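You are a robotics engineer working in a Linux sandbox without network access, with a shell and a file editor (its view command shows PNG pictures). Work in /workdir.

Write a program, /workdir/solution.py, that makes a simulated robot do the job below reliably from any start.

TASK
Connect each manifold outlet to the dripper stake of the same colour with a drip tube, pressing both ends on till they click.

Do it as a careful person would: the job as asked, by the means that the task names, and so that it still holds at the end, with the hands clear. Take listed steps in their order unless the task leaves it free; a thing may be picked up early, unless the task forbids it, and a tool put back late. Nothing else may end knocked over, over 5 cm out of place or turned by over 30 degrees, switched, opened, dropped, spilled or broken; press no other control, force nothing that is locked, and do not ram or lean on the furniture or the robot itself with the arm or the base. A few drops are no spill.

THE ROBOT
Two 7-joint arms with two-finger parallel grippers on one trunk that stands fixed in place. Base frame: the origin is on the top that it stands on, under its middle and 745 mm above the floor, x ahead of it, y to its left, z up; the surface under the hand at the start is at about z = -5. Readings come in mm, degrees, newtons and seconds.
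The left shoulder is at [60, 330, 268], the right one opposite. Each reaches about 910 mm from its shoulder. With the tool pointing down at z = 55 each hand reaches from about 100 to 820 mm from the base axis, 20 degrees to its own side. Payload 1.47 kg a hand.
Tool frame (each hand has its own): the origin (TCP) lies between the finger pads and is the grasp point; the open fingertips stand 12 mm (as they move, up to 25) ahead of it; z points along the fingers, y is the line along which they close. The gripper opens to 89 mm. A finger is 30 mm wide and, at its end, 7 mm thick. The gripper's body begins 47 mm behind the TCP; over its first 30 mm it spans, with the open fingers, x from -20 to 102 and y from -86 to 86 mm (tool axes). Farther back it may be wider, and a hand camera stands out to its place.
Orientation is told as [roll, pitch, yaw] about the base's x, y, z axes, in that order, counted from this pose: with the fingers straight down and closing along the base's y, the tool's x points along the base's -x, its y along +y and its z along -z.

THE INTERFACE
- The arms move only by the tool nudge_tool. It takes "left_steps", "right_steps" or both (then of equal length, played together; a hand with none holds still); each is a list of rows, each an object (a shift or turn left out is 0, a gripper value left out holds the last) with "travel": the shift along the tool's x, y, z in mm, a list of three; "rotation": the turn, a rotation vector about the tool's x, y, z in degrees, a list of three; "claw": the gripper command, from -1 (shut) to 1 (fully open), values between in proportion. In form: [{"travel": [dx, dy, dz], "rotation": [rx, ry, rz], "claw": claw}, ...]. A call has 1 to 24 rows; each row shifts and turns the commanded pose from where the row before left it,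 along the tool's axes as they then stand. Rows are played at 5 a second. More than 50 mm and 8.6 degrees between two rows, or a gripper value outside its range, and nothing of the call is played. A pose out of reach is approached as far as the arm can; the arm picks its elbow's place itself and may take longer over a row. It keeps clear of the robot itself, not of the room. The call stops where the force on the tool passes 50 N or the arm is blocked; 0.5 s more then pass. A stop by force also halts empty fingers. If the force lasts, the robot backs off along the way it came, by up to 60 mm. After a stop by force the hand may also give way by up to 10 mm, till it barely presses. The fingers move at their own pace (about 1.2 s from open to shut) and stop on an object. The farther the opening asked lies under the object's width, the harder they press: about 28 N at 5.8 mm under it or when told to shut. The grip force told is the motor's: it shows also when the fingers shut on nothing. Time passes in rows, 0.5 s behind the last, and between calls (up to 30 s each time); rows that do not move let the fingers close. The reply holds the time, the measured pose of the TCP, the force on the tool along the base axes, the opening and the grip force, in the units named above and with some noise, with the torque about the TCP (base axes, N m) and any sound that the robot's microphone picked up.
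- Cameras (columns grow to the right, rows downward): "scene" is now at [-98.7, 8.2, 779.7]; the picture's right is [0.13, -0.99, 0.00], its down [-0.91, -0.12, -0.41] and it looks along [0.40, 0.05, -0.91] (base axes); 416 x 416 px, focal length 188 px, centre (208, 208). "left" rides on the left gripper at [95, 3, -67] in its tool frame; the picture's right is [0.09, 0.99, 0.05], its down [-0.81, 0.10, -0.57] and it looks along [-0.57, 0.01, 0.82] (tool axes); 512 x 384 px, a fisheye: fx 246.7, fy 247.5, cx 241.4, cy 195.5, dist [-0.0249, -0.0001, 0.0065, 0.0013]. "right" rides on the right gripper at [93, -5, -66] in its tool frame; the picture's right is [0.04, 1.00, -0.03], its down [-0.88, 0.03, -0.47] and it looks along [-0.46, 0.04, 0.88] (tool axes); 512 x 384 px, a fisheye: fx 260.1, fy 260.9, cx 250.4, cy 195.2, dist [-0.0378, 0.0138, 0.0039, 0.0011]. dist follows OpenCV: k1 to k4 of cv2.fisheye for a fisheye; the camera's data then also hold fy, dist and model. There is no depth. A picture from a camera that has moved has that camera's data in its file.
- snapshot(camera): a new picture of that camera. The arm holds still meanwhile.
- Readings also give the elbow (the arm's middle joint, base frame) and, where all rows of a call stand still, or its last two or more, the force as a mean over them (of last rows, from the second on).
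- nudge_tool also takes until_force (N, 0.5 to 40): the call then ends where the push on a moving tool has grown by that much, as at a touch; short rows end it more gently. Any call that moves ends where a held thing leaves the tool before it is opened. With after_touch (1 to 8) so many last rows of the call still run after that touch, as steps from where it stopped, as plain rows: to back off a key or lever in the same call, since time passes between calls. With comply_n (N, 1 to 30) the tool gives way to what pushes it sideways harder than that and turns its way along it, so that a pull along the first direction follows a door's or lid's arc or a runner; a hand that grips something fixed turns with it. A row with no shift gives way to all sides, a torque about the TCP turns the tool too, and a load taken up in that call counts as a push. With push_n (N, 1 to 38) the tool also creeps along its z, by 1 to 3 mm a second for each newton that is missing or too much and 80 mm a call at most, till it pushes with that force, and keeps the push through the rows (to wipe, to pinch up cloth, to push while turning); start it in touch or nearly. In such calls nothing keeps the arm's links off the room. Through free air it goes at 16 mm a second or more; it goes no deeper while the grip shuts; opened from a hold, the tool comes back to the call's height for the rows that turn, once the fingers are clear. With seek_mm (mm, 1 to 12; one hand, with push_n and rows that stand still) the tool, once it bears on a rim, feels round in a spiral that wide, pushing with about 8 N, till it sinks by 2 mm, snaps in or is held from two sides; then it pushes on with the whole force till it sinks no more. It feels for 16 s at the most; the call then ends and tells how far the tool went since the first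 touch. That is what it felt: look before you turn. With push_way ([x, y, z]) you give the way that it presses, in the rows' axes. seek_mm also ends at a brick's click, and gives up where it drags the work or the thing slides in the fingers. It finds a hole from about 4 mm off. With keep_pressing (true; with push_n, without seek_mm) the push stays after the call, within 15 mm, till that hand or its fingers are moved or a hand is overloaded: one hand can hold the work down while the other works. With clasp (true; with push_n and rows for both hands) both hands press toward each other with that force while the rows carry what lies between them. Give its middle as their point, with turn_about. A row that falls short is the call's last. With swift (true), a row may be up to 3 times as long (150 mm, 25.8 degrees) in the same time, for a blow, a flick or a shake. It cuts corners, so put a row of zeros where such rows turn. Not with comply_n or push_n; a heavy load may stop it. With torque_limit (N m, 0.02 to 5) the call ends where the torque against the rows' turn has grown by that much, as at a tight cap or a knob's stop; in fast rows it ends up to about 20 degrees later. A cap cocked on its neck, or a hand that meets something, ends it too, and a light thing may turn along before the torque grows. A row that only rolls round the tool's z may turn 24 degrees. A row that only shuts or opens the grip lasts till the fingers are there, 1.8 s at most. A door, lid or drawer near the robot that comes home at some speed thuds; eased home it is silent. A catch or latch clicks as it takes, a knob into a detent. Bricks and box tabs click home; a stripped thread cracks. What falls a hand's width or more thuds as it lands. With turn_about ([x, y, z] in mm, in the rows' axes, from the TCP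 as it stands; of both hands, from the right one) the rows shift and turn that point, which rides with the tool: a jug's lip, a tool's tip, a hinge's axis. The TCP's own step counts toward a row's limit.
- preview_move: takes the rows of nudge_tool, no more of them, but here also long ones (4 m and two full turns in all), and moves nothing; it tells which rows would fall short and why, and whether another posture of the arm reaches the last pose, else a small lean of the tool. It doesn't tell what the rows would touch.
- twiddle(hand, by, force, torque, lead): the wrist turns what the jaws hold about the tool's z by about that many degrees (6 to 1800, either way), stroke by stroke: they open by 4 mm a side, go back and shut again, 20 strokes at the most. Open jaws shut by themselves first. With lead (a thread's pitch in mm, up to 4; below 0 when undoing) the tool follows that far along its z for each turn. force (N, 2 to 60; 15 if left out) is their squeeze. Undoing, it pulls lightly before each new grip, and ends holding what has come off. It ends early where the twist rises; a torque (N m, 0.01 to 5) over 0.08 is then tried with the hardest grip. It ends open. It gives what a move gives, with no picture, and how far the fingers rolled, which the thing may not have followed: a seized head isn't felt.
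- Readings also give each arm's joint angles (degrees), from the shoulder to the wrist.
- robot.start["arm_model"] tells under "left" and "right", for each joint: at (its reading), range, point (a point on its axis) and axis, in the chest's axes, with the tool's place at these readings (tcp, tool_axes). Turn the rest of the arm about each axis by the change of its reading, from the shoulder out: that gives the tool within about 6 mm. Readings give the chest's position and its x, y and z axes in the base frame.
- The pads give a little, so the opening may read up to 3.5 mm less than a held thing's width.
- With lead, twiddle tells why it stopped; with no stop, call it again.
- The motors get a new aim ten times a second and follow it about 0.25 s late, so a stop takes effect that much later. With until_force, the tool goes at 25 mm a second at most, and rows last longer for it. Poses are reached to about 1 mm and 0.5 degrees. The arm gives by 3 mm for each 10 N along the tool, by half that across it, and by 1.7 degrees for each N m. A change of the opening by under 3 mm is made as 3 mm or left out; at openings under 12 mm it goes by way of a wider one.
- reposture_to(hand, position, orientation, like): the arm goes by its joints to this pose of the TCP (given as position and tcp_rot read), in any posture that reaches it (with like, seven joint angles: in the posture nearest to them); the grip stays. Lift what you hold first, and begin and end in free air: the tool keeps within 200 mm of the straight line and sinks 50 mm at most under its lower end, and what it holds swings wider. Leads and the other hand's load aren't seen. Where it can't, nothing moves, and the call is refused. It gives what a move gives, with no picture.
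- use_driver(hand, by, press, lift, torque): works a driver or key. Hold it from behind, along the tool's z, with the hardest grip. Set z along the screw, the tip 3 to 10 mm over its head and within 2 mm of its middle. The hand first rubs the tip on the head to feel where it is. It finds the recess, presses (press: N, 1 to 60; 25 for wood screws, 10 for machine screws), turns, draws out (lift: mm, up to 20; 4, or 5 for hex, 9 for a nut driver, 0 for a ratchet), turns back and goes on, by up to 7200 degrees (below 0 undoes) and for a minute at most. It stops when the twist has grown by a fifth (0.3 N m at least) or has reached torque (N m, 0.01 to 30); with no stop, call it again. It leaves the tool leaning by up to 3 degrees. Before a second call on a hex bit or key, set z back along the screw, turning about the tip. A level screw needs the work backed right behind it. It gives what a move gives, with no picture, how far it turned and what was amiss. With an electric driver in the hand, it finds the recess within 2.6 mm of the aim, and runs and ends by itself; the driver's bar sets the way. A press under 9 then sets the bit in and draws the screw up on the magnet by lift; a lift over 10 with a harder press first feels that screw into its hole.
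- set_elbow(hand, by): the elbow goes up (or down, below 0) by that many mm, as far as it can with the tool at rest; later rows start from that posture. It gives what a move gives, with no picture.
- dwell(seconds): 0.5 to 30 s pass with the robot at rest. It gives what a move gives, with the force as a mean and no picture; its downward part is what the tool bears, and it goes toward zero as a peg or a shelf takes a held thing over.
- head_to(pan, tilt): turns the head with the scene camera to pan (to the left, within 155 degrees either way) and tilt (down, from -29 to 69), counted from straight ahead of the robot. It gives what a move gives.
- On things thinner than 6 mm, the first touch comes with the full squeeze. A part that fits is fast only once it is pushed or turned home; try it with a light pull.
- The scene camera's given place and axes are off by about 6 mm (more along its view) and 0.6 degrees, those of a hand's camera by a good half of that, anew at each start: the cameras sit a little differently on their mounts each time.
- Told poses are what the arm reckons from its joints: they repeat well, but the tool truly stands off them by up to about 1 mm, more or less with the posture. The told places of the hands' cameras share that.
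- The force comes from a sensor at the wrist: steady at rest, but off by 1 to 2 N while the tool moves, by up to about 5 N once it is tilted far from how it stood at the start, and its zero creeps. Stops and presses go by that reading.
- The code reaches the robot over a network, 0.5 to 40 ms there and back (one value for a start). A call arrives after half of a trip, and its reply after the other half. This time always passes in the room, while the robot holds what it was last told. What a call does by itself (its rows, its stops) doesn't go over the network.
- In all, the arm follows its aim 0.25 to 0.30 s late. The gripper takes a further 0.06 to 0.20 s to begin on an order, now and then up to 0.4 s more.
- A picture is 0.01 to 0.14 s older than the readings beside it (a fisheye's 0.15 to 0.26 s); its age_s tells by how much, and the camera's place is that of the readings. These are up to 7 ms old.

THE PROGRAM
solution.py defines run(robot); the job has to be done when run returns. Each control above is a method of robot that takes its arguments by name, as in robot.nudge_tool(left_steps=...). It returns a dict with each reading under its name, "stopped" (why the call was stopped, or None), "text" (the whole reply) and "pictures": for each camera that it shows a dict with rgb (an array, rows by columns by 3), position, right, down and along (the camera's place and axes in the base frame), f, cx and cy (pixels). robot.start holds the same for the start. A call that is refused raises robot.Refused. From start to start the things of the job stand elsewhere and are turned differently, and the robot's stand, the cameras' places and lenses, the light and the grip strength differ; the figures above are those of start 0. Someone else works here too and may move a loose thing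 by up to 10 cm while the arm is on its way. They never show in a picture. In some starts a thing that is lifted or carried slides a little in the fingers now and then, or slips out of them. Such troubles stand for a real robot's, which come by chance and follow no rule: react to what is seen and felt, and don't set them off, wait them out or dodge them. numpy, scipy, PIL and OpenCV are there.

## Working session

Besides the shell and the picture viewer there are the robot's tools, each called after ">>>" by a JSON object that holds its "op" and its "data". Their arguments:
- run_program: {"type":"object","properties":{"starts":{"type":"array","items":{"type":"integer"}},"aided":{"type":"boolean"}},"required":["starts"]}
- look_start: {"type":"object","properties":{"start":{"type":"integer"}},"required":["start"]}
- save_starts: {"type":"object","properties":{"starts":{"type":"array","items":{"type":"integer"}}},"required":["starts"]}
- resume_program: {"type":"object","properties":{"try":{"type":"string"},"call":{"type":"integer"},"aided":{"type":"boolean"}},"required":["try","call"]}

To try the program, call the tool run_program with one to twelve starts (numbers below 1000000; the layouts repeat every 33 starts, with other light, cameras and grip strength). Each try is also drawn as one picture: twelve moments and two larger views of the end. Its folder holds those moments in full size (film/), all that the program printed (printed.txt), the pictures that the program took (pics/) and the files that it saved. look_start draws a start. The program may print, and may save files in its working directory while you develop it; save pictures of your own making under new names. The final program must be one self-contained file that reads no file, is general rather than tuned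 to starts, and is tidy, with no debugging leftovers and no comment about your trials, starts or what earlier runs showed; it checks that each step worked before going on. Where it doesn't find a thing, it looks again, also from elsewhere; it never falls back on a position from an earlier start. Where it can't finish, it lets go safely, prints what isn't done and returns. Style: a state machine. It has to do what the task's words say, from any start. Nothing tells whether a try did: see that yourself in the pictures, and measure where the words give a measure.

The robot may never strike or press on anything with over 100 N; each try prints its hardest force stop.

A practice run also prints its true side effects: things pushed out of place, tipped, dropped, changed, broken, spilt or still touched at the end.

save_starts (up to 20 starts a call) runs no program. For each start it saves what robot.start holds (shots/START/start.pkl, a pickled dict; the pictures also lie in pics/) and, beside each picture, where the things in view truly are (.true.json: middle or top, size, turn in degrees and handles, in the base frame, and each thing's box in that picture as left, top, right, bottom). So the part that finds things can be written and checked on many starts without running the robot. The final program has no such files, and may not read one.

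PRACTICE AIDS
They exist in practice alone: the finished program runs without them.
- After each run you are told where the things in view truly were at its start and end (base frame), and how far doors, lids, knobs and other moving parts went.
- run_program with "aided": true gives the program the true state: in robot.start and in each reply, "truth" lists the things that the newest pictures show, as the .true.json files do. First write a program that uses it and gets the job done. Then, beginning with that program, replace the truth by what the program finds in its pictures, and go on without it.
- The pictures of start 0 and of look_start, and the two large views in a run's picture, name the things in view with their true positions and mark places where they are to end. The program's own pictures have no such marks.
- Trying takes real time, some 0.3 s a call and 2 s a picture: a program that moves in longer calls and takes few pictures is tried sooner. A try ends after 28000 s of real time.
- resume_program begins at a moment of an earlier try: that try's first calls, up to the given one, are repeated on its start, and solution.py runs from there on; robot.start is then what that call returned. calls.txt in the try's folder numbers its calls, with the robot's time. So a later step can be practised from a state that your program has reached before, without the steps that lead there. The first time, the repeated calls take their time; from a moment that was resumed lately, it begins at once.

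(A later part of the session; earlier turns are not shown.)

>>> {"op": "run_program", "data": {"starts": [0,1,2,3,5,6,7,10,13,15,16,19], "aided": true}}

```text
start 0: the program ran to its end; ended at 55 s after 29 calls; force stops 0; side effects: none; picture: runs/014_start0/film.png
truly, at the start (base frame, mm): drip tube middle [296.0, 395.0, -1.0]; tube connector middle [236.0, 340.0, 3.0], turned 162.0 degrees; tube connector middle [275.0, 305.0, 3.0], turned 150.0 degrees; drip tube middle [353.0, 426.0, 2.0]; tube connector middle [287.0, 363.0, 4.0], turned -43.0 degrees; tube connector middle [357.0, 331.0, 3.0], turned -13.0 degrees; drip tube middle [423.0, 426.0, -1.0]; tube connector middle [439.0, 339.0, 3.0], turned 129.0 degrees; tube connector middle [479.0, 358.0, 3.0], turned 65.0 degrees; drip tube middle [171.0, -215.0, -1.0]; tube connector middle [97.0, -169.0, 3.0], turned -144.0 degrees; tube connector middle [160.0, -122.0, 3.0], turned 0.0 degrees; drip tube middle [255.0, -307.0, -1.0]; tube connector middle [288.0, -222.0, 3.0], turned 140.0 degrees; tube connector middle [336.0, -266.0, 3.0], turned -42.0 degrees
truly, at the end (base frame, mm): drip tube middle [296.0, 395.0, -1.0]; tube connector middle [236.0, 340.0, 3.0], turned 162.0 degrees; tube connector middle [275.0, 305.0, 3.0], turned 150.0 degrees; drip tube middle [353.0, 426.0, 2.0]; tube connector middle [287.0, 363.0, 4.0], turned -43.0 degrees; tube connector middle [357.0, 331.0, 3.0], turned -13.0 degrees; drip tube middle [423.0, 426.0, -1.0]; tube connector middle [439.0, 339.0, 3.0], turned 129.0 degrees; tube connector middle [479.0, 358.0, 3.0], turned 65.0 degrees; drip tube middle [171.0, -215.0, -1.0]; tube connector middle [97.0, -169.0,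 3.0], turned -144.0 degrees; tube connector middle [160.0, -122.0, 3.0], turned 0.0 degrees; drip tube middle [255.0, -307.0, -1.0]; tube connector middle [288.0, -222.0, 3.0], turned 140.0 degrees; tube connector middle [336.0, -266.0, 3.0], turned -42.0 degrees; lobelia plant middle [620.0, -496.0, 115.0], turned -3.0 degrees
0.44095465559321884 (array([2, 0, 1, 4, 3]), np.float32(0.06377356))
real 53 cpu 3

start 1: the program ran to its end; ended at 54 s after 29 calls; force stops 0; side effects: none; picture: runs/014_start1/film.png
truly, at the start (base frame, mm): drip tube middle [83.0, 121.0, 0.0]; tube connector middle [128.0, 50.0, 4.0], turned 55.0 degrees; tube connector middle [155.0, 70.0, 4.0], turned -136.0 degrees; drip tube middle [343.0, 269.0, 0.0]; tube connector middle [260.0, 226.0, 4.0], turned -46.0 degrees; tube connector middle [324.0, 178.0, 4.0], turned 150.0 degrees; drip tube middle [479.0, 222.0, 0.0]; tube connector middle [521.0, 140.0, 4.0], turned -162.0 degrees; drip tube middle [355.0, -449.0, 0.0]; tube connector middle [290.0, -391.0, 4.0], turned -140.0 degrees; tube connector middle [327.0, -367.0, 4.0], turned 21.0 degrees; drip tube middle [549.0, -382.0, 0.0]; tube connector middle [492.0, -314.0, 4.0], turned 20.0 degrees; tube connector middle [574.0, -292.0, 4.0], turned -23.0 degrees
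truly, at the end (base frame, mm): drip tube middle [83.0, 121.0, 0.0]; tube connector middle [128.0, 50.0, 4.0], turned 55.0 degrees; tube connector middle [155.0, 70.0, 4.0], turned -136.0 degrees; drip tube middle [343.0, 269.0, 0.0]; tube connector middle [260.0, 226.0, 4.0], turned -46.0 degrees; tube connector middle [324.0, 178.0, 4.0], turned 150.0 degrees; drip tube middle [479.0, 222.0, 0.0]; tube connector middle [456.0, 136.0, 4.0], turned -175.0 degrees; tube connector middle [521.0, 140.0, 4.0], turned -162.0 degrees; drip tube middle [355.0, -449.0, 0.0]; tube connector middle [290.0, -391.0, 4.0], turned -140.0 degrees; tube connector middle [327.0, -367.0, 4.0], turned 21.0 degrees; drip tube middle [549.0, -382.0, 0.0]; tube connector middle [492.0, -314.0, 4.0], turned 20.0 degrees; tube connector middle [574.0, -292.0, 4.0], turned -23.0 degrees; white daisy plant middle [541.0, 509.0, 155.0], turned 13.0 degrees
0.34217046080109087 (array([2, 0, 1, 4, 3]), np.float32(0.03220811))
real 52 cpu 3

start 2: the program ran to its end; ended at 56 s after 29 calls; force stops 0; side effects: none; picture: runs/014_start2/film.png
truly, at the start (base frame, mm): drip tube middle [238.0, 366.0, -4.0]; tube connector middle [150.0, 373.0, 0.0], turned -75.0 degrees; tube connector middle [182.0, 285.0, 0.0], turned 147.0 degrees; drip tube middle [332.0, 365.0, -4.0]; tube connector middle [286.0, 280.0, 0.0], turned -12.0 degrees; tube connector middle [386.0, 286.0, 0.0], turned -164.0 degrees; drip tube middle [483.0, 251.0, -4.0]; tube connector middle [507.0, 157.0, 0.0], turned 19.0 degrees; tube connector middle [572.0, 227.0, 0.0], turned -125.0 degrees; drip tube middle [83.0, -201.0, -4.0]; tube connector middle [23.0, -135.0, 0.0], turned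 -158.0 degrees; tube connector middle [73.0, -115.0, 0.0], turned 29.0 degrees; drip tube middle [251.0, -316.0, -4.0]; tube connector middle [285.0, -233.0, 0.0], turned 139.0 degrees; tube connector middle [313.0, -264.0, 0.0], turned 162.0 degrees; white daisy plant middle [670.0, 506.0, 151.0], turned -8.0 degrees
truly, at the end (base frame, mm): drip tube middle [238.0, 366.0, -4.0]; tube connector middle [150.0, 373.0, 0.0], turned -75.0 degrees; tube connector middle [182.0, 285.0, 0.0], turned 147.0 degrees; drip tube middle [332.0, 365.0, -4.0]; tube connector middle [286.0, 280.0, 0.0], turned -12.0 degrees; drip tube middle [483.0, 251.0, -4.0]; tube connector middle [507.0, 157.0, 0.0], turned 19.0 degrees; tube connector middle [572.0, 227.0, 0.0], turned -125.0 degrees; drip tube middle [83.0, -201.0, -4.0]; tube connector middle [23.0, -135.0, 0.0], turned -158.0 degrees; tube connector middle [73.0, -115.0, 0.0], turned 29.0 degrees; drip tube middle [251.0, -316.0, -4.0]; tube connector middle [285.0, -233.0, 0.0], turned 139.0 degrees; tube connector middle [313.0, -264.0, 0.0], turned 162.0 degrees; lobelia plant middle [521.0, -540.0, 112.0], turned -8.0 degrees; lobelia nursery pot middle [522.0, -538.0, 53.0], turned -70.0 degrees
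0.33137818658146656 (array([2, 0, 1, 4, 3]), np.float32(0.047574732))
real 52 cpu 3

start 3: the program ran to its end; ended at 57 s after 29 calls; force stops 0; side effects: none; picture: runs/014_start3/film.png
truly, at the start (base frame, mm): drip tube middle [149.0, 207.0, -1.0]; tube connector middle [77.0, 155.0, 4.0], turned -25.0 degrees; tube connector middle [140.0, 112.0, 4.0], turned 152.0 degrees; drip tube middle [232.0, 253.0, -1.0]; tube connector middle [205.0, 159.0, 4.0], turned -16.0 degrees; tube connector middle [281.0, 182.0, 4.0], turned -168.0 degrees; drip tube middle [380.0, 278.0, -1.0]; tube connector middle [357.0, 187.0, 4.0], turned 1.0 degrees; tube connector middle [420.0, 199.0, 4.0], turned 9.0 degrees; drip tube middle [180.0, -486.0, -1.0]; tube connector middle [152.0, -395.0, 4.0], turned -179.0 degrees; tube connector middle [228.0, -410.0, 4.0], turned -10.0 degrees; drip tube middle [340.0, -465.0, -1.0]; tube connector middle [349.0, -371.0, 4.0], turned 172.0 degrees; tube connector middle [421.0, -421.0, 4.0], turned -47.0 degrees; white daisy plant middle [651.0, 422.0, 155.0], turned -2.0 degrees
truly, at the end (base frame, mm): drip tube middle [149.0, 207.0, -1.0]; tube connector middle [77.0, 155.0, 4.0], turned -25.0 degrees; tube connector middle [140.0, 112.0, 4.0], turned 152.0 degrees; drip tube middle [232.0, 253.0, -1.0]; tube connector middle [205.0, 159.0, 4.0], turned -16.0 degrees; tube connector middle [281.0, 182.0, 4.0], turned -168.0 degrees; drip tube middle [380.0, 278.0, -1.0]; tube connector middle [357.0, 187.0, 4.0], turned 1.0 degrees; tube connector middle [420.0, 199.0, 4.0], turned 9.0 degrees; drip tube middle [180.0, -486.0, -1.0]; tube connector middle [152.0, -395.0, 4.0], turned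 -179.0 degrees; tube connector middle [228.0, -410.0, 4.0], turned -10.0 degrees; drip tube middle [340.0, -465.0, -1.0]; tube connector middle [349.0, -371.0, 4.0], turned 172.0 degrees; tube connector middle [421.0, -421.0, 4.0], turned -47.0 degrees; white daisy plant middle [651.0, 422.0, 155.0], turned -2.0 degrees
0.4146832954919297 (array([2, 0, 1, 4, 3]), np.float32(0.020753432))
real 52 cpu 3

start 5: the program ran to its end; ended at 56 s after 29 calls; force stops 0; side effects: none; picture: runs/014_start5/film.png
truly, at the start (base frame, mm): drip tube middle [230.0, 257.0, 5.0]; tube connector middle [130.0, 251.0, 5.0], turned -88.0 degrees; tube connector middle [200.0, 162.0, 5.0], turned 154.0 degrees; drip tube middle [257.0, 281.0, 1.0]; tube connector middle [299.0, 216.0, 5.0], turned 35.0 degrees; tube connector middle [322.0, 218.0, 5.0], turned 46.0 degrees; drip tube middle [598.0, 180.0, 3.0]; tube connector middle [571.0, 100.0, 5.0], turned 164.0 degrees; tube connector middle [540.0, 125.0, 6.0], turned 155.0 degrees; drip tube middle [255.0, -396.0, 1.0]; tube connector middle [244.0, -307.0, 5.0], turned 170.0 degrees; tube connector middle [291.0, -318.0, 5.0], turned -5.0 degrees; drip tube middle [419.0, -371.0, 1.0]; tube connector middle [336.0, -357.0, 5.0], turned -132.0 degrees; tube connector middle [390.0, -269.0, 5.0], turned 19.0 degrees
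truly, at the end (base frame, mm): drip tube middle [230.0, 257.0, 5.0]; tube connector middle [130.0, 251.0, 5.0], turned -88.0 degrees; tube connector middle [200.0, 162.0, 5.0], turned 154.0 degrees; drip tube middle [257.0, 281.0, 1.0]; tube connector middle [299.0, 216.0, 5.0], turned 35.0 degrees; tube connector middle [322.0, 218.0, 5.0], turned 46.0 degrees; drip tube middle [598.0, 180.0, 3.0]; tube connector middle [571.0, 100.0, 5.0], turned 164.0 degrees; tube connector middle [540.0, 125.0, 6.0], turned 155.0 degrees; drip tube middle [255.0, -396.0, 1.0]; tube connector middle [244.0, -307.0, 5.0], turned 170.0 degrees; tube connector middle [291.0, -318.0, 5.0], turned -5.0 degrees; drip tube middle [419.0, -371.0, 1.0]; tube connector middle [336.0, -357.0, 5.0], turned -132.0 degrees; tube connector middle [390.0, -269.0, 5.0], turned 19.0 degrees; white daisy plant middle [652.0, 502.0, 156.0], turned 2.0 degrees
0.307225603350993 (array([2, 0, 1, 4, 3]), np.float32(0.026892826))
real 55 cpu 2

start 6: the program ran to its end; ended at 56 s after 29 calls; force stops 0; side effects: none; picture: runs/014_start6/film.png
truly, at the start (base frame, mm): drip tube middle [151.0, 539.0, 3.0]; tube connector middle [98.0, 460.0, 7.0], turned -17.0 degrees; tube connector middle [189.0, 451.0, 7.0], turned -174.0 degrees; drip tube middle [343.0, 570.0, 5.0]; tube connector middle [347.0, 489.0, 8.0], turned -20.0 degrees; tube connector middle [307.0, 492.0, 7.0], turned -19.0 degrees; drip tube middle [498.0, 468.0, 3.0]; tube connector middle [414.0, 453.0, 7.0], turned 112.0 degrees; tube connector middle [424.0, 423.0, 7.0], turned 60.0 degrees; drip tube middle [198.0, -301.0, 3.0]; tube connector middle [222.0, -220.0, 7.0], turned -29.0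 degrees; tube connector middle [262.0, -238.0, 7.0], turned 139.0 degrees; drip tube middle [525.0, -91.0, 3.0]; tube connector middle [466.0, -25.0, 7.0], turned -158.0 degrees; tube connector middle [526.0, 1.0, 7.0], turned 18.0 degrees
truly, at the end (base frame, mm): drip tube middle [151.0, 539.0, 3.0]; tube connector middle [98.0, 460.0, 7.0], turned -17.0 degrees; tube connector middle [189.0, 451.0, 7.0], turned -174.0 degrees; drip tube middle [343.0, 570.0, 5.0]; tube connector middle [347.0, 489.0, 8.0], turned -20.0 degrees; tube connector middle [307.0, 492.0, 7.0], turned -19.0 degrees; drip tube middle [498.0, 468.0, 3.0]; tube connector middle [414.0, 453.0, 7.0], turned 112.0 degrees; tube connector middle [424.0, 423.0, 7.0], turned 60.0 degrees; drip tube middle [198.0, -301.0, 3.0]; tube connector middle [222.0, -220.0, 7.0], turned -29.0 degrees; tube connector middle [262.0, -238.0, 7.0], turned 139.0 degrees; drip tube middle [525.0, -91.0, 3.0]; tube connector middle [466.0, -25.0, 7.0], turned -158.0 degrees; tube connector middle [526.0, 1.0, 7.0], turned 18.0 degrees; lobelia plant middle [606.0, -436.0, 119.0], turned -5.0 degrees
0.40166949792299256 (array([2, 0, 1, 4, 3]), np.float32(0.03791556))
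real 52 cpu 3

start 7: the program ran to its end; ended at 56 s after 29 calls; force stops 0; side effects: none; picture: runs/014_start7/film.png
truly, at the start (base frame, mm): drip tube middle [185.0, 215.0, -5.0]; tube connector middle [133.0, 146.0, 0.0], turned -17.0 degrees; tube connector middle [174.0, 129.0, 0.0], turned 151.0 degrees; drip tube middle [317.0, 210.0, -5.0]; tube connector middle [252.0, 153.0, 0.0], turned 118.0 degrees; tube connector middle [283.0, 129.0, 0.0], turned -29.0 degrees; drip tube middle [473.0, 153.0, -5.0]; tube connector middle [514.0, 70.0, 0.0], turned 49.0 degrees; tube connector middle [552.0, 120.0, 0.0], turned -37.0 degrees; drip tube middle [288.0, -458.0, -3.0]; tube connector middle [368.0, -446.0, 1.0], turned 128.0 degrees; tube connector middle [359.0, -416.0, -1.0], turned 119.0 degrees; drip tube middle [455.0, -413.0, -5.0]; tube connector middle [392.0, -347.0, 0.0], turned -160.0 degrees; tube connector middle [472.0, -321.0, 0.0], turned 6.0 degrees
truly, at the end (base frame, mm): drip tube middle [185.0, 215.0, -5.0]; tube connector middle [133.0, 146.0, 0.0], turned -17.0 degrees; tube connector middle [174.0, 129.0, 0.0], turned 151.0 degrees; drip tube middle [317.0, 210.0, -5.0]; tube connector middle [252.0, 153.0, 0.0], turned 118.0 degrees; tube connector middle [283.0, 129.0, 0.0], turned -29.0 degrees; drip tube middle [473.0, 153.0, -5.0]; tube connector middle [514.0, 70.0, 0.0], turned 49.0 degrees; tube connector middle [552.0, 120.0, 0.0], turned -37.0 degrees; drip tube middle [288.0, -458.0, -3.0]; tube connector middle [368.0, -446.0, 1.0], turned 128.0 degrees; tube connector middle [359.0, -416.0, -1.0], turned 119.0 degrees; drip tube middle [455.0, -413.0, -5.0]; tube connector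 middle [392.0, -347.0, 0.0], turned -160.0 degrees; tube connector middle [472.0, -321.0, 0.0], turned 6.0 degrees; white daisy plant middle [562.0, 485.0, 151.0], turned 11.0 degrees
0.30546732821651357 (array([2, 0, 1, 4, 3]), np.float32(0.03016319))
real 56 cpu 3

start 10: the program ran to its end; ended at 56 s after 29 calls; force stops 0; side effects: none; picture: runs/014_start10/film.png
truly, at the start (base frame, mm): drip tube middle [169.0, 11.0, -5.0]; tube connector middle [122.0, -73.0, 0.0], turned -13.0 degrees; tube connector middle [216.0, -71.0, 0.0], turned -170.0 degrees; drip tube middle [237.0, 151.0, -5.0]; tube connector middle [229.0, 55.0, 0.0], turned 11.0 degrees; tube connector middle [310.0, 95.0, 0.0], turned -149.0 degrees; drip tube middle [444.0, 67.0, -5.0]; tube connector middle [444.0, -30.0, 0.0], turned 19.0 degrees; tube connector middle [533.0, 26.0, 0.0], turned -131.0 degrees; drip tube middle [103.0, -586.0, -5.0]; tube connector middle [91.0, -492.0, 0.0], turned 171.0 degrees; tube connector middle [177.0, -526.0, 0.0], turned -38.0 degrees; drip tube middle [318.0, -641.0, -5.0]; tube connector middle [310.0, -556.0, 0.0], turned 125.0 degrees; tube connector middle [354.0, -561.0, 0.0], turned -5.0 degrees
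truly, at the end (base frame, mm): drip tube middle [169.0, 11.0, -5.0]; tube connector middle [122.0, -73.0, 0.0], turned -13.0 degrees; tube connector middle [216.0, -71.0, 0.0], turned -170.0 degrees; drip tube middle [237.0, 151.0, -5.0]; tube connector middle [229.0, 55.0, 0.0], turned 11.0 degrees; tube connector middle [310.0, 95.0, 0.0], turned -149.0 degrees; drip tube middle [444.0, 67.0, -5.0]; tube connector middle [444.0, -30.0, 0.0], turned 19.0 degrees; tube connector middle [533.0, 26.0, 0.0], turned -131.0 degrees; drip tube middle [103.0, -586.0, -5.0]; tube connector middle [91.0, -492.0, 0.0], turned 171.0 degrees; tube connector middle [177.0, -526.0, 0.0], turned -38.0 degrees; drip tube middle [318.0, -641.0, -5.0]; tube connector middle [310.0, -556.0, 0.0], turned 125.0 degrees; tube connector middle [354.0, -561.0, 0.0], turned -5.0 degrees; white daisy plant middle [633.0, 259.0, 151.0], turned -1.0 degrees
0.4313973104889191 (array([2, 0, 1, 4, 3]), np.float32(0.22188841))
real 50 cpu 3

start 13: the program ran to its end; ended at 57 s after 29 calls; force stops 0; side effects: none; picture: runs/014_start13/film.png
truly, at the start (base frame, mm): drip tube middle [208.0, 452.0, -2.0]; tube connector middle [148.0, 379.0, 2.0], turned -12.0 degrees; tube connector middle [235.0, 361.0, 2.0], turned 172.0 degrees; drip tube middle [354.0, 433.0, 2.0]; tube connector middle [352.0, 351.0, 3.0], turned -148.0 degrees; tube connector middle [372.0, 354.0, 2.0], turned -164.0 degrees; drip tube middle [434.0, 421.0, -2.0]; tube connector middle [459.0, 338.0, 2.0], turned 95.0 degrees; tube connector middle [496.0, 359.0, 2.0], turned -152.0 degrees; drip tube middle [202.0, -220.0, -2.0]; tube connector middle [207.0, -131.0, 2.0], turned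 150.0 degrees; tube connector middle [256.0, -151.0, 2.0], turned 152.0 degrees; drip tube middle [354.0, -253.0, -2.0]; tube connector middle [326.0, -161.0, 2.0], turned 8.0 degrees; tube connector middle [418.0, -185.0, 2.0], turned -25.0 degrees; white daisy plant middle [719.0, 578.0, 153.0], turned -8.0 degrees
truly, at the end (base frame, mm): drip tube middle [208.0, 452.0, -2.0]; tube connector middle [148.0, 379.0, 2.0], turned -12.0 degrees; tube connector middle [235.0, 361.0, 2.0], turned 172.0 degrees; drip tube middle [354.0, 433.0, 2.0]; tube connector middle [352.0, 351.0, 3.0], turned -148.0 degrees; tube connector middle [372.0, 354.0, 2.0], turned -164.0 degrees; drip tube middle [434.0, 421.0, -2.0]; tube connector middle [496.0, 359.0, 2.0], turned -152.0 degrees; drip tube middle [202.0, -220.0, -2.0]; tube connector middle [207.0, -131.0, 2.0], turned 150.0 degrees; tube connector middle [256.0, -151.0, 2.0], turned 152.0 degrees; drip tube middle [354.0, -253.0, -2.0]; tube connector middle [326.0, -161.0, 2.0], turned 8.0 degrees; tube connector middle [418.0, -185.0, 2.0], turned -25.0 degrees; lobelia plant middle [581.0, -469.0, 114.0], turned -8.0 degrees; lobelia nursery pot middle [582.0, -467.0, 55.0], turned -69.0 degrees
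0.49168953866598497 (array([2, 0, 1, 4, 3]), np.float32(0.18190597))
real 57 cpu 3

start 15: the program ran to its end; ended at 56 s after 29 calls; force stops 0; side effects: none; picture: runs/014_start15/film.png
truly, at the start (base frame, mm): drip tube middle [8.0, 174.0, 1.0]; tube connector middle [56.0, 92.0, 6.0], turned -140.0 degrees; tube connector middle [100.0, 168.0, 6.0], turned -112.0 degrees; drip tube middle [256.0, 247.0, 1.0]; tube connector middle [236.0, 161.0, 6.0], turned 170.0 degrees; tube connector middle [278.0, 162.0, 6.0], turned 3.0 degrees; drip tube middle [529.0, 147.0, 1.0]; tube connector middle [428.0, 160.0, 6.0], turned -79.0 degrees; tube connector middle [488.0, 53.0, 6.0], turned 139.0 degrees; drip tube middle [332.0, -455.0, 3.0]; tube connector middle [238.0, -441.0, 6.0], turned 59.0 degrees; tube connector middle [310.0, -357.0, 7.0], turned 102.0 degrees; drip tube middle [398.0, -444.0, 1.0]; tube connector middle [385.0, -348.0, 6.0], turned 172.0 degrees; tube connector middle [468.0, -382.0, 6.0], turned -30.0 degrees
truly, at the end (base frame, mm): drip tube middle [8.0, 174.0, 1.0]; tube connector middle [56.0, 92.0, 6.0], turned -140.0 degrees; tube connector middle [100.0, 168.0, 6.0], turned -112.0 degrees; drip tube middle [256.0, 247.0, 1.0]; tube connector middle [236.0, 161.0, 6.0], turned 170.0 degrees; tube connector middle [278.0, 162.0, 6.0], turned 3.0 degrees; drip tube middle [529.0, 147.0, 1.0]; tube connector middle [428.0, 160.0, 6.0], turned -79.0 degrees; tube connector middle [488.0, 53.0, 6.0], turned 139.0 degrees; drip tube middle [332.0, -455.0, 3.0]; tube connector middle [238.0, -441.0, 6.0], turned 59.0 degrees; tube connector middle [310.0, -357.0, 7.0], turned 102.0 degrees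; drip tube middle [398.0, -444.0, 1.0]; tube connector middle [385.0, -348.0, 6.0], turned 172.0 degrees; tube connector middle [468.0, -382.0, 6.0], turned -30.0 degrees; white daisy plant middle [546.0, 487.0, 156.0], turned 8.0 degrees
0.3919650432179242 (array([2, 0, 1, 4, 3]), np.float32(0.06780714))
real 56 cpu 3

start 16: the program ran to its end; ended at 54 s after 29 calls; force stops 0; side effects: none; picture: runs/014_start16/film.png
truly, at the start (base frame, mm): drip tube middle [246.0, 183.0, 3.0]; tube connector middle [194.0, 103.0, 8.0], turned -19.0 degrees; tube connector middle [276.0, 95.0, 8.0], turned 180.0 degrees; drip tube middle [422.0, 196.0, 3.0]; tube connector middle [345.0, 156.0, 8.0], turned -27.0 degrees; tube connector middle [405.0, 99.0, 8.0], turned 148.0 degrees; drip tube middle [512.0, 93.0, 3.0]; tube connector middle [516.0, 4.0, 8.0], turned 23.0 degrees; tube connector middle [574.0, 25.0, 8.0], turned -153.0 degrees; drip tube middle [133.0, -507.0, 3.0]; tube connector middle [121.0, -416.0, 8.0], turned 171.0 degrees; tube connector middle [170.0, -431.0, 8.0], turned -177.0 degrees; drip tube middle [280.0, -492.0, 3.0]; tube connector middle [246.0, -415.0, 8.0], turned 9.0 degrees; tube connector middle [274.0, -405.0, 8.0], turned -165.0 degrees; white daisy plant middle [696.0, 334.0, 159.0], turned -6.0 degrees
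truly, at the end (base frame, mm): drip tube middle [246.0, 183.0, 3.0]; tube connector middle [194.0, 103.0, 8.0], turned -19.0 degrees; tube connector middle [276.0, 95.0, 8.0], turned 180.0 degrees; drip tube middle [422.0, 196.0, 3.0]; tube connector middle [345.0, 156.0, 8.0], turned -27.0 degrees; tube connector middle [405.0, 99.0, 8.0], turned 148.0 degrees; drip tube middle [512.0, 93.0, 3.0]; tube connector middle [516.0, 4.0, 8.0], turned 23.0 degrees; tube connector middle [574.0, 25.0, 8.0], turned -153.0 degrees; drip tube middle [133.0, -507.0, 3.0]; tube connector middle [121.0, -416.0, 8.0], turned 171.0 degrees; tube connector middle [170.0, -431.0, 8.0], turned -177.0 degrees; drip tube middle [280.0, -492.0, 3.0]; tube connector middle [246.0, -415.0, 8.0], turned 9.0 degrees; tube connector middle [274.0, -405.0, 8.0], turned -165.0 degrees; white daisy plant middle [696.0, 334.0, 159.0], turned -6.0 degrees
0.33125181077736465 (array([2, 0, 1, 4, 3]), np.float32(0.038811095))
real 53 cpu 3

start 19: the program ran to its end; ended at 56 s after 29 calls; force stops 0; side effects: none; picture: runs/014_start19/film.png
truly, at the start (base frame, mm): drip tube middle [217.0, 235.0, 1.0]; tube connector middle [134.0, 179.0, 5.0], turned -39.0 degrees; tube connector middle [242.0, 140.0, 5.0], turned 175.0 degrees; drip tube middle [367.0, 219.0, 1.0]; tube connector middle [312.0, 145.0, 5.0], turned -19.0 degrees; tube connector middle [382.0, 129.0, 5.0], turned 171.0 degrees; drip tube middle [420.0, 226.0, 3.0]; tube connector middle [408.0, 137.0, 6.0], turned -6.0 degrees; tube connector middle [462.0, 148.0, 5.0], turned 11.0 degrees; drip tube middle [259.0, -405.0, 1.0]; tube connector middle [247.0, -321.0, 5.0], turned -3.0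 degrees; tube connector middle [294.0, -323.0, 5.0], turned -4.0 degrees; drip tube middle [476.0, -408.0, 1.0]; tube connector middle [394.0, -393.0, 5.0], turned 64.0 degrees; tube connector middle [404.0, -355.0, 5.0], turned 73.0 degrees
truly, at the end (base frame, mm): drip tube middle [217.0, 235.0, 1.0]; tube connector middle [134.0, 179.0, 5.0], turned -39.0 degrees; tube connector middle [242.0, 140.0, 5.0], turned 175.0 degrees; drip tube middle [367.0, 219.0, 1.0]; tube connector middle [312.0, 145.0, 5.0], turned -19.0 degrees; drip tube middle [420.0, 226.0, 3.0]; drip tube middle [259.0, -405.0, 1.0]; tube connector middle [247.0, -321.0, 5.0], turned -3.0 degrees; tube connector middle [294.0, -323.0, 5.0], turned -4.0 degrees; drip tube middle [476.0, -408.0, 1.0]; tube connector middle [394.0, -393.0, 5.0], turned 64.0 degrees; tube connector middle [404.0, -355.0, 5.0], turned 73.0 degrees; white daisy plant middle [677.0, 416.0, 156.0], turned -1.0 degrees; white daisy nursery pot middle [679.0, 422.0, 58.0], turned -94.0 degrees
0.4433850572730104 (array([2, 0, 1, 4, 3]), np.float32(0.041761216))
real 54 cpu 3
```

```bash
cd /workdir && ls && cat src/a_geometry.py && cat src/b_vision.py
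```

```text
dev.py
e1.py
e2.py
e3.py
e4.py
e5.py
e6.py
e7.py
last.sh
lib0.py
mont.py
off.py
pics
runs
shots
solution.py
src
start0
t1.py
v
"""Connects each manifold outlet to the dripper stake of its colour with a drip tube.

One hand lifts a tube so that its far connector hangs mouth down, and the other hand takes
that connector. The first hand lets go and takes the end that now hangs. Both connectors are
set on their barbs and pressed till they snap. Lengths are in mm, angles in degrees.
"""
from collections import Counter, namedtuple
from dataclasses import dataclass, field
from itertools import combinations, product

import cv2
import numpy as np
from scipy import ndimage
from scipy.optimize import least_squares, linear_sum_assignment
from scipy.spatial.transform import Rotation

HANDS = ("left", "right")
SIDE = {"left": 1, "right": -1}
OTHER = {"left": "right", "right": "left"}
SHOULDER = {hand: np.array([60.0, 330.0 * SIDE[hand], 268.0]) for hand in HANDS}
UP = np.array([0.0, 0.0, 1.0])
FINGERTIP = 24.0                        # ahead of the TCP, with the jaws nearly shut


# ---------------------------------------------------------------- geometry

# yaw is the heading of the hand camera's side, counted on past 180 as the wrist is wound.
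Pose = namedtuple("Pose", "p R yaw")


def norm(v):
    return np.linalg.norm(v, axis=-1)


def unit(v):
    v = np.asarray(v, float)
    return v / np.maximum(norm(v), 1e-9)[..., None]


def wrap(angle):
    return (angle + 180.0) % 360.0 - 180.0


def toward(angle):
    t = np.radians(angle)
    return np.stack([np.cos(t), np.sin(t), 0.0 * t], axis=-1)


def heading(v):
    return float(np.degrees(np.arctan2(v[1], v[0])))


def angle_between(a, b):
    return float(np.degrees(np.arccos(np.clip(unit(a) @ unit(b), -1.0, 1.0))))


def turn(vector):
    return Rotation.from_rotvec(vector, degrees=True).as_matrix()


def turn_vector(R):
    return Rotation.from_matrix(R).as_rotvec(degrees=True)


def at_height(p, z):
    return np.array([p[0], p[1], z])


def tool_axes(yaw, lean=0.0, way=-UP):
    """Axes of a tool that points along `way`, then leans its wrist to the camera's side."""
    z = unit(way)
    x = unit(toward(yaw) - z * (z @ toward(yaw)))
    return np.column_stack([x, np.cross(z, x), z]) @ turn([0.0, -lean, 0.0])


def tool_pose(place, yaw, lean=0.0, way=-UP, point=(0.0, 0.0, 0.0)):
    """The pose that brings `point` of the tool to `place`."""
    R = tool_axes(yaw, lean, way)
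    return Pose(np.asarray(place, float) - R @ point, R, yaw)


def shifted(pose, by):
    return pose._replace(p=pose.p + by)


def yaw_and_swing(R, near):
    """Splits an orientation into a yaw close to `near` and the tilt that remains."""
    axis = unit(np.cross(R[:, 2], -UP))
    upright = turn(axis * angle_between(R[:, 2], -UP)) @ R
    return near + wrap(heading(upright[:, 0]) - near), turn_vector(upright.T @ R)


def between(a, b, t):
    """The pose a share t of the way from a to b; the yaw goes the way that the wrist allows."""
    (yaw_a, swing_a), (yaw_b, swing_b) = yaw_and_swing(a.R, a.yaw), yaw_and_swing(b.R, b.yaw)
    yaw = yaw_a + t * (yaw_b - yaw_a)
    R = tool_axes(yaw) @ turn(swing_a + t * (swing_b - swing_a))
    return Pose(a.p + t * (b.p - a.p), R, yaw)


def turn_needed(a, b):
    (yaw_a, swing_a), (yaw_b, swing_b) = yaw_and_swing(a.R, a.yaw), yaw_and_swing(b.R, b.yaw)
    return abs(yaw_b - yaw_a) + norm(swing_b - swing_a)


def row_between(a, b):
    return {"travel": (a.R.T @ (b.p - a.p)).tolist(), "rotation": turn_vector(a.R.T @ b.R).tolist()}


# ---------------------------------------------------------------- pictures

class View:
    """A hand camera's picture. `mounting` is how that camera sits off its told place."""

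    def __init__(self, picture, mounting, tool, opening):
        self.rgb = cv2.GaussianBlur(np.asarray(picture["rgb"], np.float32), (0, 0), 0.6)
        self.told_p = np.array(picture["position"], float)
        self.told_R = np.column_stack([picture["right"], picture["down"], picture["along"]])
        self.focal = np.array([picture["f"], picture["fy"]])
        self.centre = np.array([picture["cx"], picture["cy"]])
        self.lens = np.r_[picture["dist"][::-1], 1.0]
        self.mounting, self.tool, self.opening = mounting, tool, opening
        self.remount()

    def remount(self):
        self.p = self.told_p + self.told_R @ self.mounting[:3]
        self.R = self.told_R @ turn(self.mounting[3:])

    def project(self, points):
        q = (points - self.p) @ self.R
        off_axis = np.arctan2(norm(q[..., :2]), q[..., 2])
        bent = off_axis * np.polyval(self.lens, np.minimum(off_axis, 1.3) ** 2)
        return unit(q[..., :2]) * bent[..., None] * self.focal + self.centre

    def rays(self, pixels):
        m = (pixels - self.centre) / self.focal
        off_axis = bent = norm(m)[..., None]
        for _ in range(8):
            off_axis = bent / np.polyval(self.lens, off_axis ** 2)
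        return np.concatenate([unit(m) * np.sin(off_axis), np.cos(off_axis)], axis=-1) @ self.R.T

    def pixels_per_mm(self, point):
        return self.focal[0] / norm(point - self.p)

    def shows(self, points):
        """Whether the points lie in the picture and not behind the camera's own gripper."""
        pixels = self.project(points)
        size = np.array(self.rgb.shape[1::-1])
        shown = np.all((pixels > 2) & (pixels < size - 3), axis=-1)
        shown &= norm(pixels - self.centre) < 0.5 * size[0]
        eye, q = (self.p - self.tool.p) @ self.tool.R, (points - self.tool.p) @ self.tool.R
        for x in (17.0, 0.0, -17.0):
            share = (eye[0] - x) / np.maximum(eye[0] - q[..., 0], 1e-6)
            cut = eye + share[..., None] * (q - eye)
            out, z = np.abs(cut[..., 1]) - self.opening / 2, cut[..., 2]
            finger = (z < FINGERTIP + 3) & (out > -3) & (out < 18)
            linkage = (z < -10) & (out > -8) & (out < 60)
            shown &= ~((share < 1) & (finger | linkage | (z < -48)))
        return shown

    def at(self, image, points):
        return sample(image, self.project(points))


def sample(image, pixels):
    """Bilinear values of an image at an array of (column, row) places."""
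    flat = np.asarray(pixels, np.float32).reshape(-1, 2)
    padded = np.vstack([flat, np.zeros((1024 - len(flat) % 1024, 2), np.float32)])
    values = cv2.remap(image, padded.reshape(-1, 1024, 2), None, cv2.INTER_LINEAR)
    return values.reshape(len(padded), -1)[:len(flat)].reshape(np.shape(pixels)[:-1] + image.shape[2:])


def ramp(value, low, high):
    return np.clip((value - low) / (high - low), 0.0, 1.0)


def chroma(rgb):
    return (rgb + 4.0) / (rgb + 4.0).sum(axis=-1, keepdims=True)


def level_grid(centre, half, pitch, z):
    ticks = np.arange(-half, half + 0.1, pitch)
    x, y = np.meshgrid(centre[0] + ticks, centre[1] + ticks)
    return np.stack([x, y, np.full_like(x, z)], axis=-1)


Outline = namedtuple("Outline", "radial axial pixels normals")


def cylinder_outline(view, centre, axis, radius, half):
    """Points on a cylinder's outline, as offsets from its middle and as pixels with normals."""
    to_eye = view.p - centre
    facing = to_eye - (to_eye @ axis) * axis
    grazing = np.arccos(min(1.0, radius / max(norm(facing), 1e-6)))
    around = np.radians(np.arange(-172.5, 180.0, 15.0))
    spots = []
    for end in (-1, 1):
        face_shown = end * (to_eye @ axis) > half
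        spots += [(phi, end) for phi in around if (abs(phi) > grazing) == face_shown]
    if 2 * half * norm(facing) / norm(to_eye) * view.pixels_per_mm(centre) > 4:
        spots += list(product((-grazing, grazing), np.linspace(-0.8, 0.8, round(half * 0.7))))
    phi, axial = np.array(spots).T
    radial = np.outer(np.cos(phi), unit(facing)) + np.outer(np.sin(phi), np.cross(axis, unit(facing)))
    points = centre + radius * radial + half * np.outer(axial, axis)
    tangents = np.where(np.abs(axial)[:, None] == 1, np.cross(axis, radial), axis)
    pixels = view.project(points)
    normals = unit((view.project(points + 0.1 * tangents) - pixels)[:, ::-1] * [1, -1])
    normals *= np.sign(np.sum(normals * (pixels - view.project(centre)), axis=1))[:, None]
    return Outline(radial, axial, pixels, normals)


def snap_to_edges(view, outline, reach, likeness):
    """Shifts outline points along their normals to where the object's colour ends."""
    offsets = np.arange(-reach - 2.5, reach + 2.6, 0.5)
    colours = sample(view.rgb, outline.pixels[:, None] + offsets[:, None] * outline.normals[:, None])
    like = likeness(colours)
    step = norm(colours[:, 6:-2] - colours[:, 2:-6])
    score = np.sqrt(step) * like[:, :-8] * (1.0 - 0.8 * like[:, 8:])
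    best = 1 + np.argmax((score * np.exp(-0.3 * (offsets[4:-4] / reach) ** 2))[:, 1:-1], axis=1)
    each = np.arange(len(best))
    for _ in range(3):
        uphill = np.argmax([step[each, best + i] for i in (-1, 0, 1)], axis=0) - 1
        best = np.clip(best + uphill, 1, step.shape[1] - 2)
    before, peak, after = (step[each, best + i] for i in (-1, 0, 1))
    shift = offsets[4:-4][best] + 0.25 * (after - before) / np.maximum(2 * peak - before - after, 1e-3)
    good = (peak >= np.maximum(before, after)) & (peak > 7) & (score[each, best] > 0.7)
    pixels = outline.pixels + shift[:, None] * outline.normals
    return Outline(outline.radial[good], outline.axial[good], pixels[good], outline.normals[good])


def edge_errors(view, edges, centre, axis, radius, half):
    points = centre + radius * edges.radial + half * np.outer(edges.axial, axis)
    return np.sum((view.project(points) - edges.pixels) * edges.normals, axis=1)


# ---------------------------------------------------------------- outlets and stakes

PAIRS = 5
COLLAR_RADIUS, COLLAR_HALF = 12.0, 6.0
OUTLET_HEIGHT, STAKE_HEIGHT = 56.0, 97.0        # collar tops over the bench, roughly
BARB = 12.0                                     # stands on each collar


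def disc_rows(view, height, pitches):
    """Rows of evenly spaced, plainly coloured discs at a height, as (score, places), best first."""
    grid = level_grid(view.tool.p, 400.0, 2.0, height)
    lab = cv2.cvtColor(view.at(view.rgb, grid) / 255.0, cv2.COLOR_RGB2Lab) * np.float32([0.8, 1, 1])

    def ring(radius):
        steps = np.round(toward(np.arange(0.0, 360.0, 30.0))[:, :2] * radius / 2.0).astype(int)
        return np.array([np.roll(lab, step, axis=(0, 1)) for step in steps])

    inner = ring(8.0)
    colour = np.median(inner, axis=0)
    disc = ramp(norm(inner - colour), 30, 12).mean(0) * ramp(norm(ring(18.0) - colour), 12, 28).mean(0) ** 2
    disc = cv2.GaussianBlur(disc * ramp(norm(colour), 35, 50) * view.shows(grid), (0, 0), 0.8)
    nearby = ndimage.maximum_filter(disc, 5)
    peaks = np.argwhere((disc == ndimage.maximum_filter(disc, 9)) & (disc > 0.15))
    rows = []
    for first, last in combinations(sorted(peaks, key=lambda peak: -peak[0]), 2):
        if pitches[0] < 2.0 * norm(last - first) / (PAIRS - 1) < pitches[1]:
            cells = tuple(np.round(np.linspace(first, last, PAIRS)).astype(int).T)
            rows.append((np.sqrt(nearby[cells]).mean(), grid[cells]))
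    return sorted(rows, key=lambda row: -row[0])[:8]


def find_ports(view):
    """Rough tops of the outlets, then of the stakes, each row from left to right; or None."""
    found, best = None, 0.55
    for (score_a, outlets), (score_b, stakes) in product(disc_rows(view, OUTLET_HEIGHT - 8, (41, 59)),
                                                         disc_rows(view, STAKE_HEIGHT - 8, (62, 88))):
        parallel = angle_between(outlets[0] - outlets[-1], stakes[0] - stakes[-1]) < 15
        apart = norm((stakes - outlets).mean(axis=0)[:2])
        if parallel and 90 < apart < 160 and score_a * score_b > best ** 2:
            found, best = np.vstack([outlets, stakes]), np.sqrt(score_a * score_b)
    return found


def collar_colour(view, top):
    return np.median(view.at(view.rgb, top + 8.0 * toward(np.arange(0.0, 360.0, 15.0))), axis=0)


def collar_edges(view, top, colour, radius, half, reach):
    def likeness(rgb):
        return ramp(norm(chroma(rgb) - chroma(colour)), 0.2, 0.08) * ramp(norm(rgb) / norm(colour), 0.3, 0.5)

    return snap_to_edges(view, cylinder_outline(view, top - half * UP, UP, radius, half), reach, likeness)


def adjust_ports(views, tops, colours):
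    """Fits the collars and the cameras' mountings to all views; returns tops and scatter (px)."""
    sizes = np.array([[COLLAR_RADIUS, COLLAR_HALF]] * 2)
    start = np.r_[np.zeros(12), sizes.ravel(), tops.ravel()]
    spread = np.r_[np.tile([3.0] * 3 + [0.4] * 3, 2), [1.0] * 4, [30.0] * tops.size]

    def unpack(x):
        for hand, mounting in zip(HANDS, x[:12].reshape(2, 6)):
            for view in views[hand]:
                view.mounting[:] = mounting
                view.remount()
        return x[16:].reshape(-1, 3), np.repeat(x[12:16].reshape(2, 2), PAIRS, axis=0)

    def errors(x, sightings):
        places, size = unpack(x)
        parts = [(x - start) / spread]
        for view, port, edges in sightings:
            radius, half = size[port, :1], size[port, 1:]
            parts.append(edge_errors(view, edges, places[port] - half * UP, UP, radius, half))
        return np.concatenate(parts)

    x = start
    for reach in (9.0, 6.0, 4.0, 2.5, 2.0):
        places, size = unpack(x)
        sightings = []
        for hand in HANDS:
            for view in views[hand]:
                shown = np.flatnonzero(view.shows(places))
                seen = [collar_edges(view, places[i], colours[hand][i], *size[i], reach) for i in shown]
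                if seen:
                    port = np.repeat(shown, [len(edges.axial) for edges in seen])
                    sightings.append((view, port, Outline(*map(np.concatenate, zip(*seen)))))
        fit = least_squares(errors, x, args=(sightings,), loss="soft_l1", f_scale=reach / 5, max_nfev=12)
        x = fit.x
    return unpack(x)[0], float(np.median(np.abs(fit.fun[len(x):])))


def pair_by_colour(colours):
    """For each stake the outlet of its colour, and the worst mismatch among the pairs."""
    shades = [chroma(np.array(seen)) for seen in colours.values()]
    cost = np.mean([norm(shade[PAIRS:, None] - shade[None, :PAIRS]) for shade in shades], axis=0)
    stakes, outlets = linear_sum_assignment(cost)
    return outlets, cost[stakes, outlets].max()


class Bench:
    """The fixed things. u runs leftward along the stakes, v from them towards the plants."""

    def __init__(self, tops):
        self.outlets, self.stakes = tops[:PAIRS], tops[PAIRS:]
        self.z = self.outlets[:, 2].mean() - OUTLET_HEIGHT
        self.origin = at_height(self.stakes.mean(axis=0), self.z)
        self.yaw = heading(self.stakes[0] - self.stakes[-1]) - 90.0
        self.u, self.v = toward(self.yaw + 90.0), toward(self.yaw)
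        self.axes = np.array([self.u, self.v, UP])

    def point(self, u, v, height):
        return self.origin + np.array([u, v, height]) @ self.axes

    def local(self, points):
        return (points - self.origin) @ self.axes.T
```

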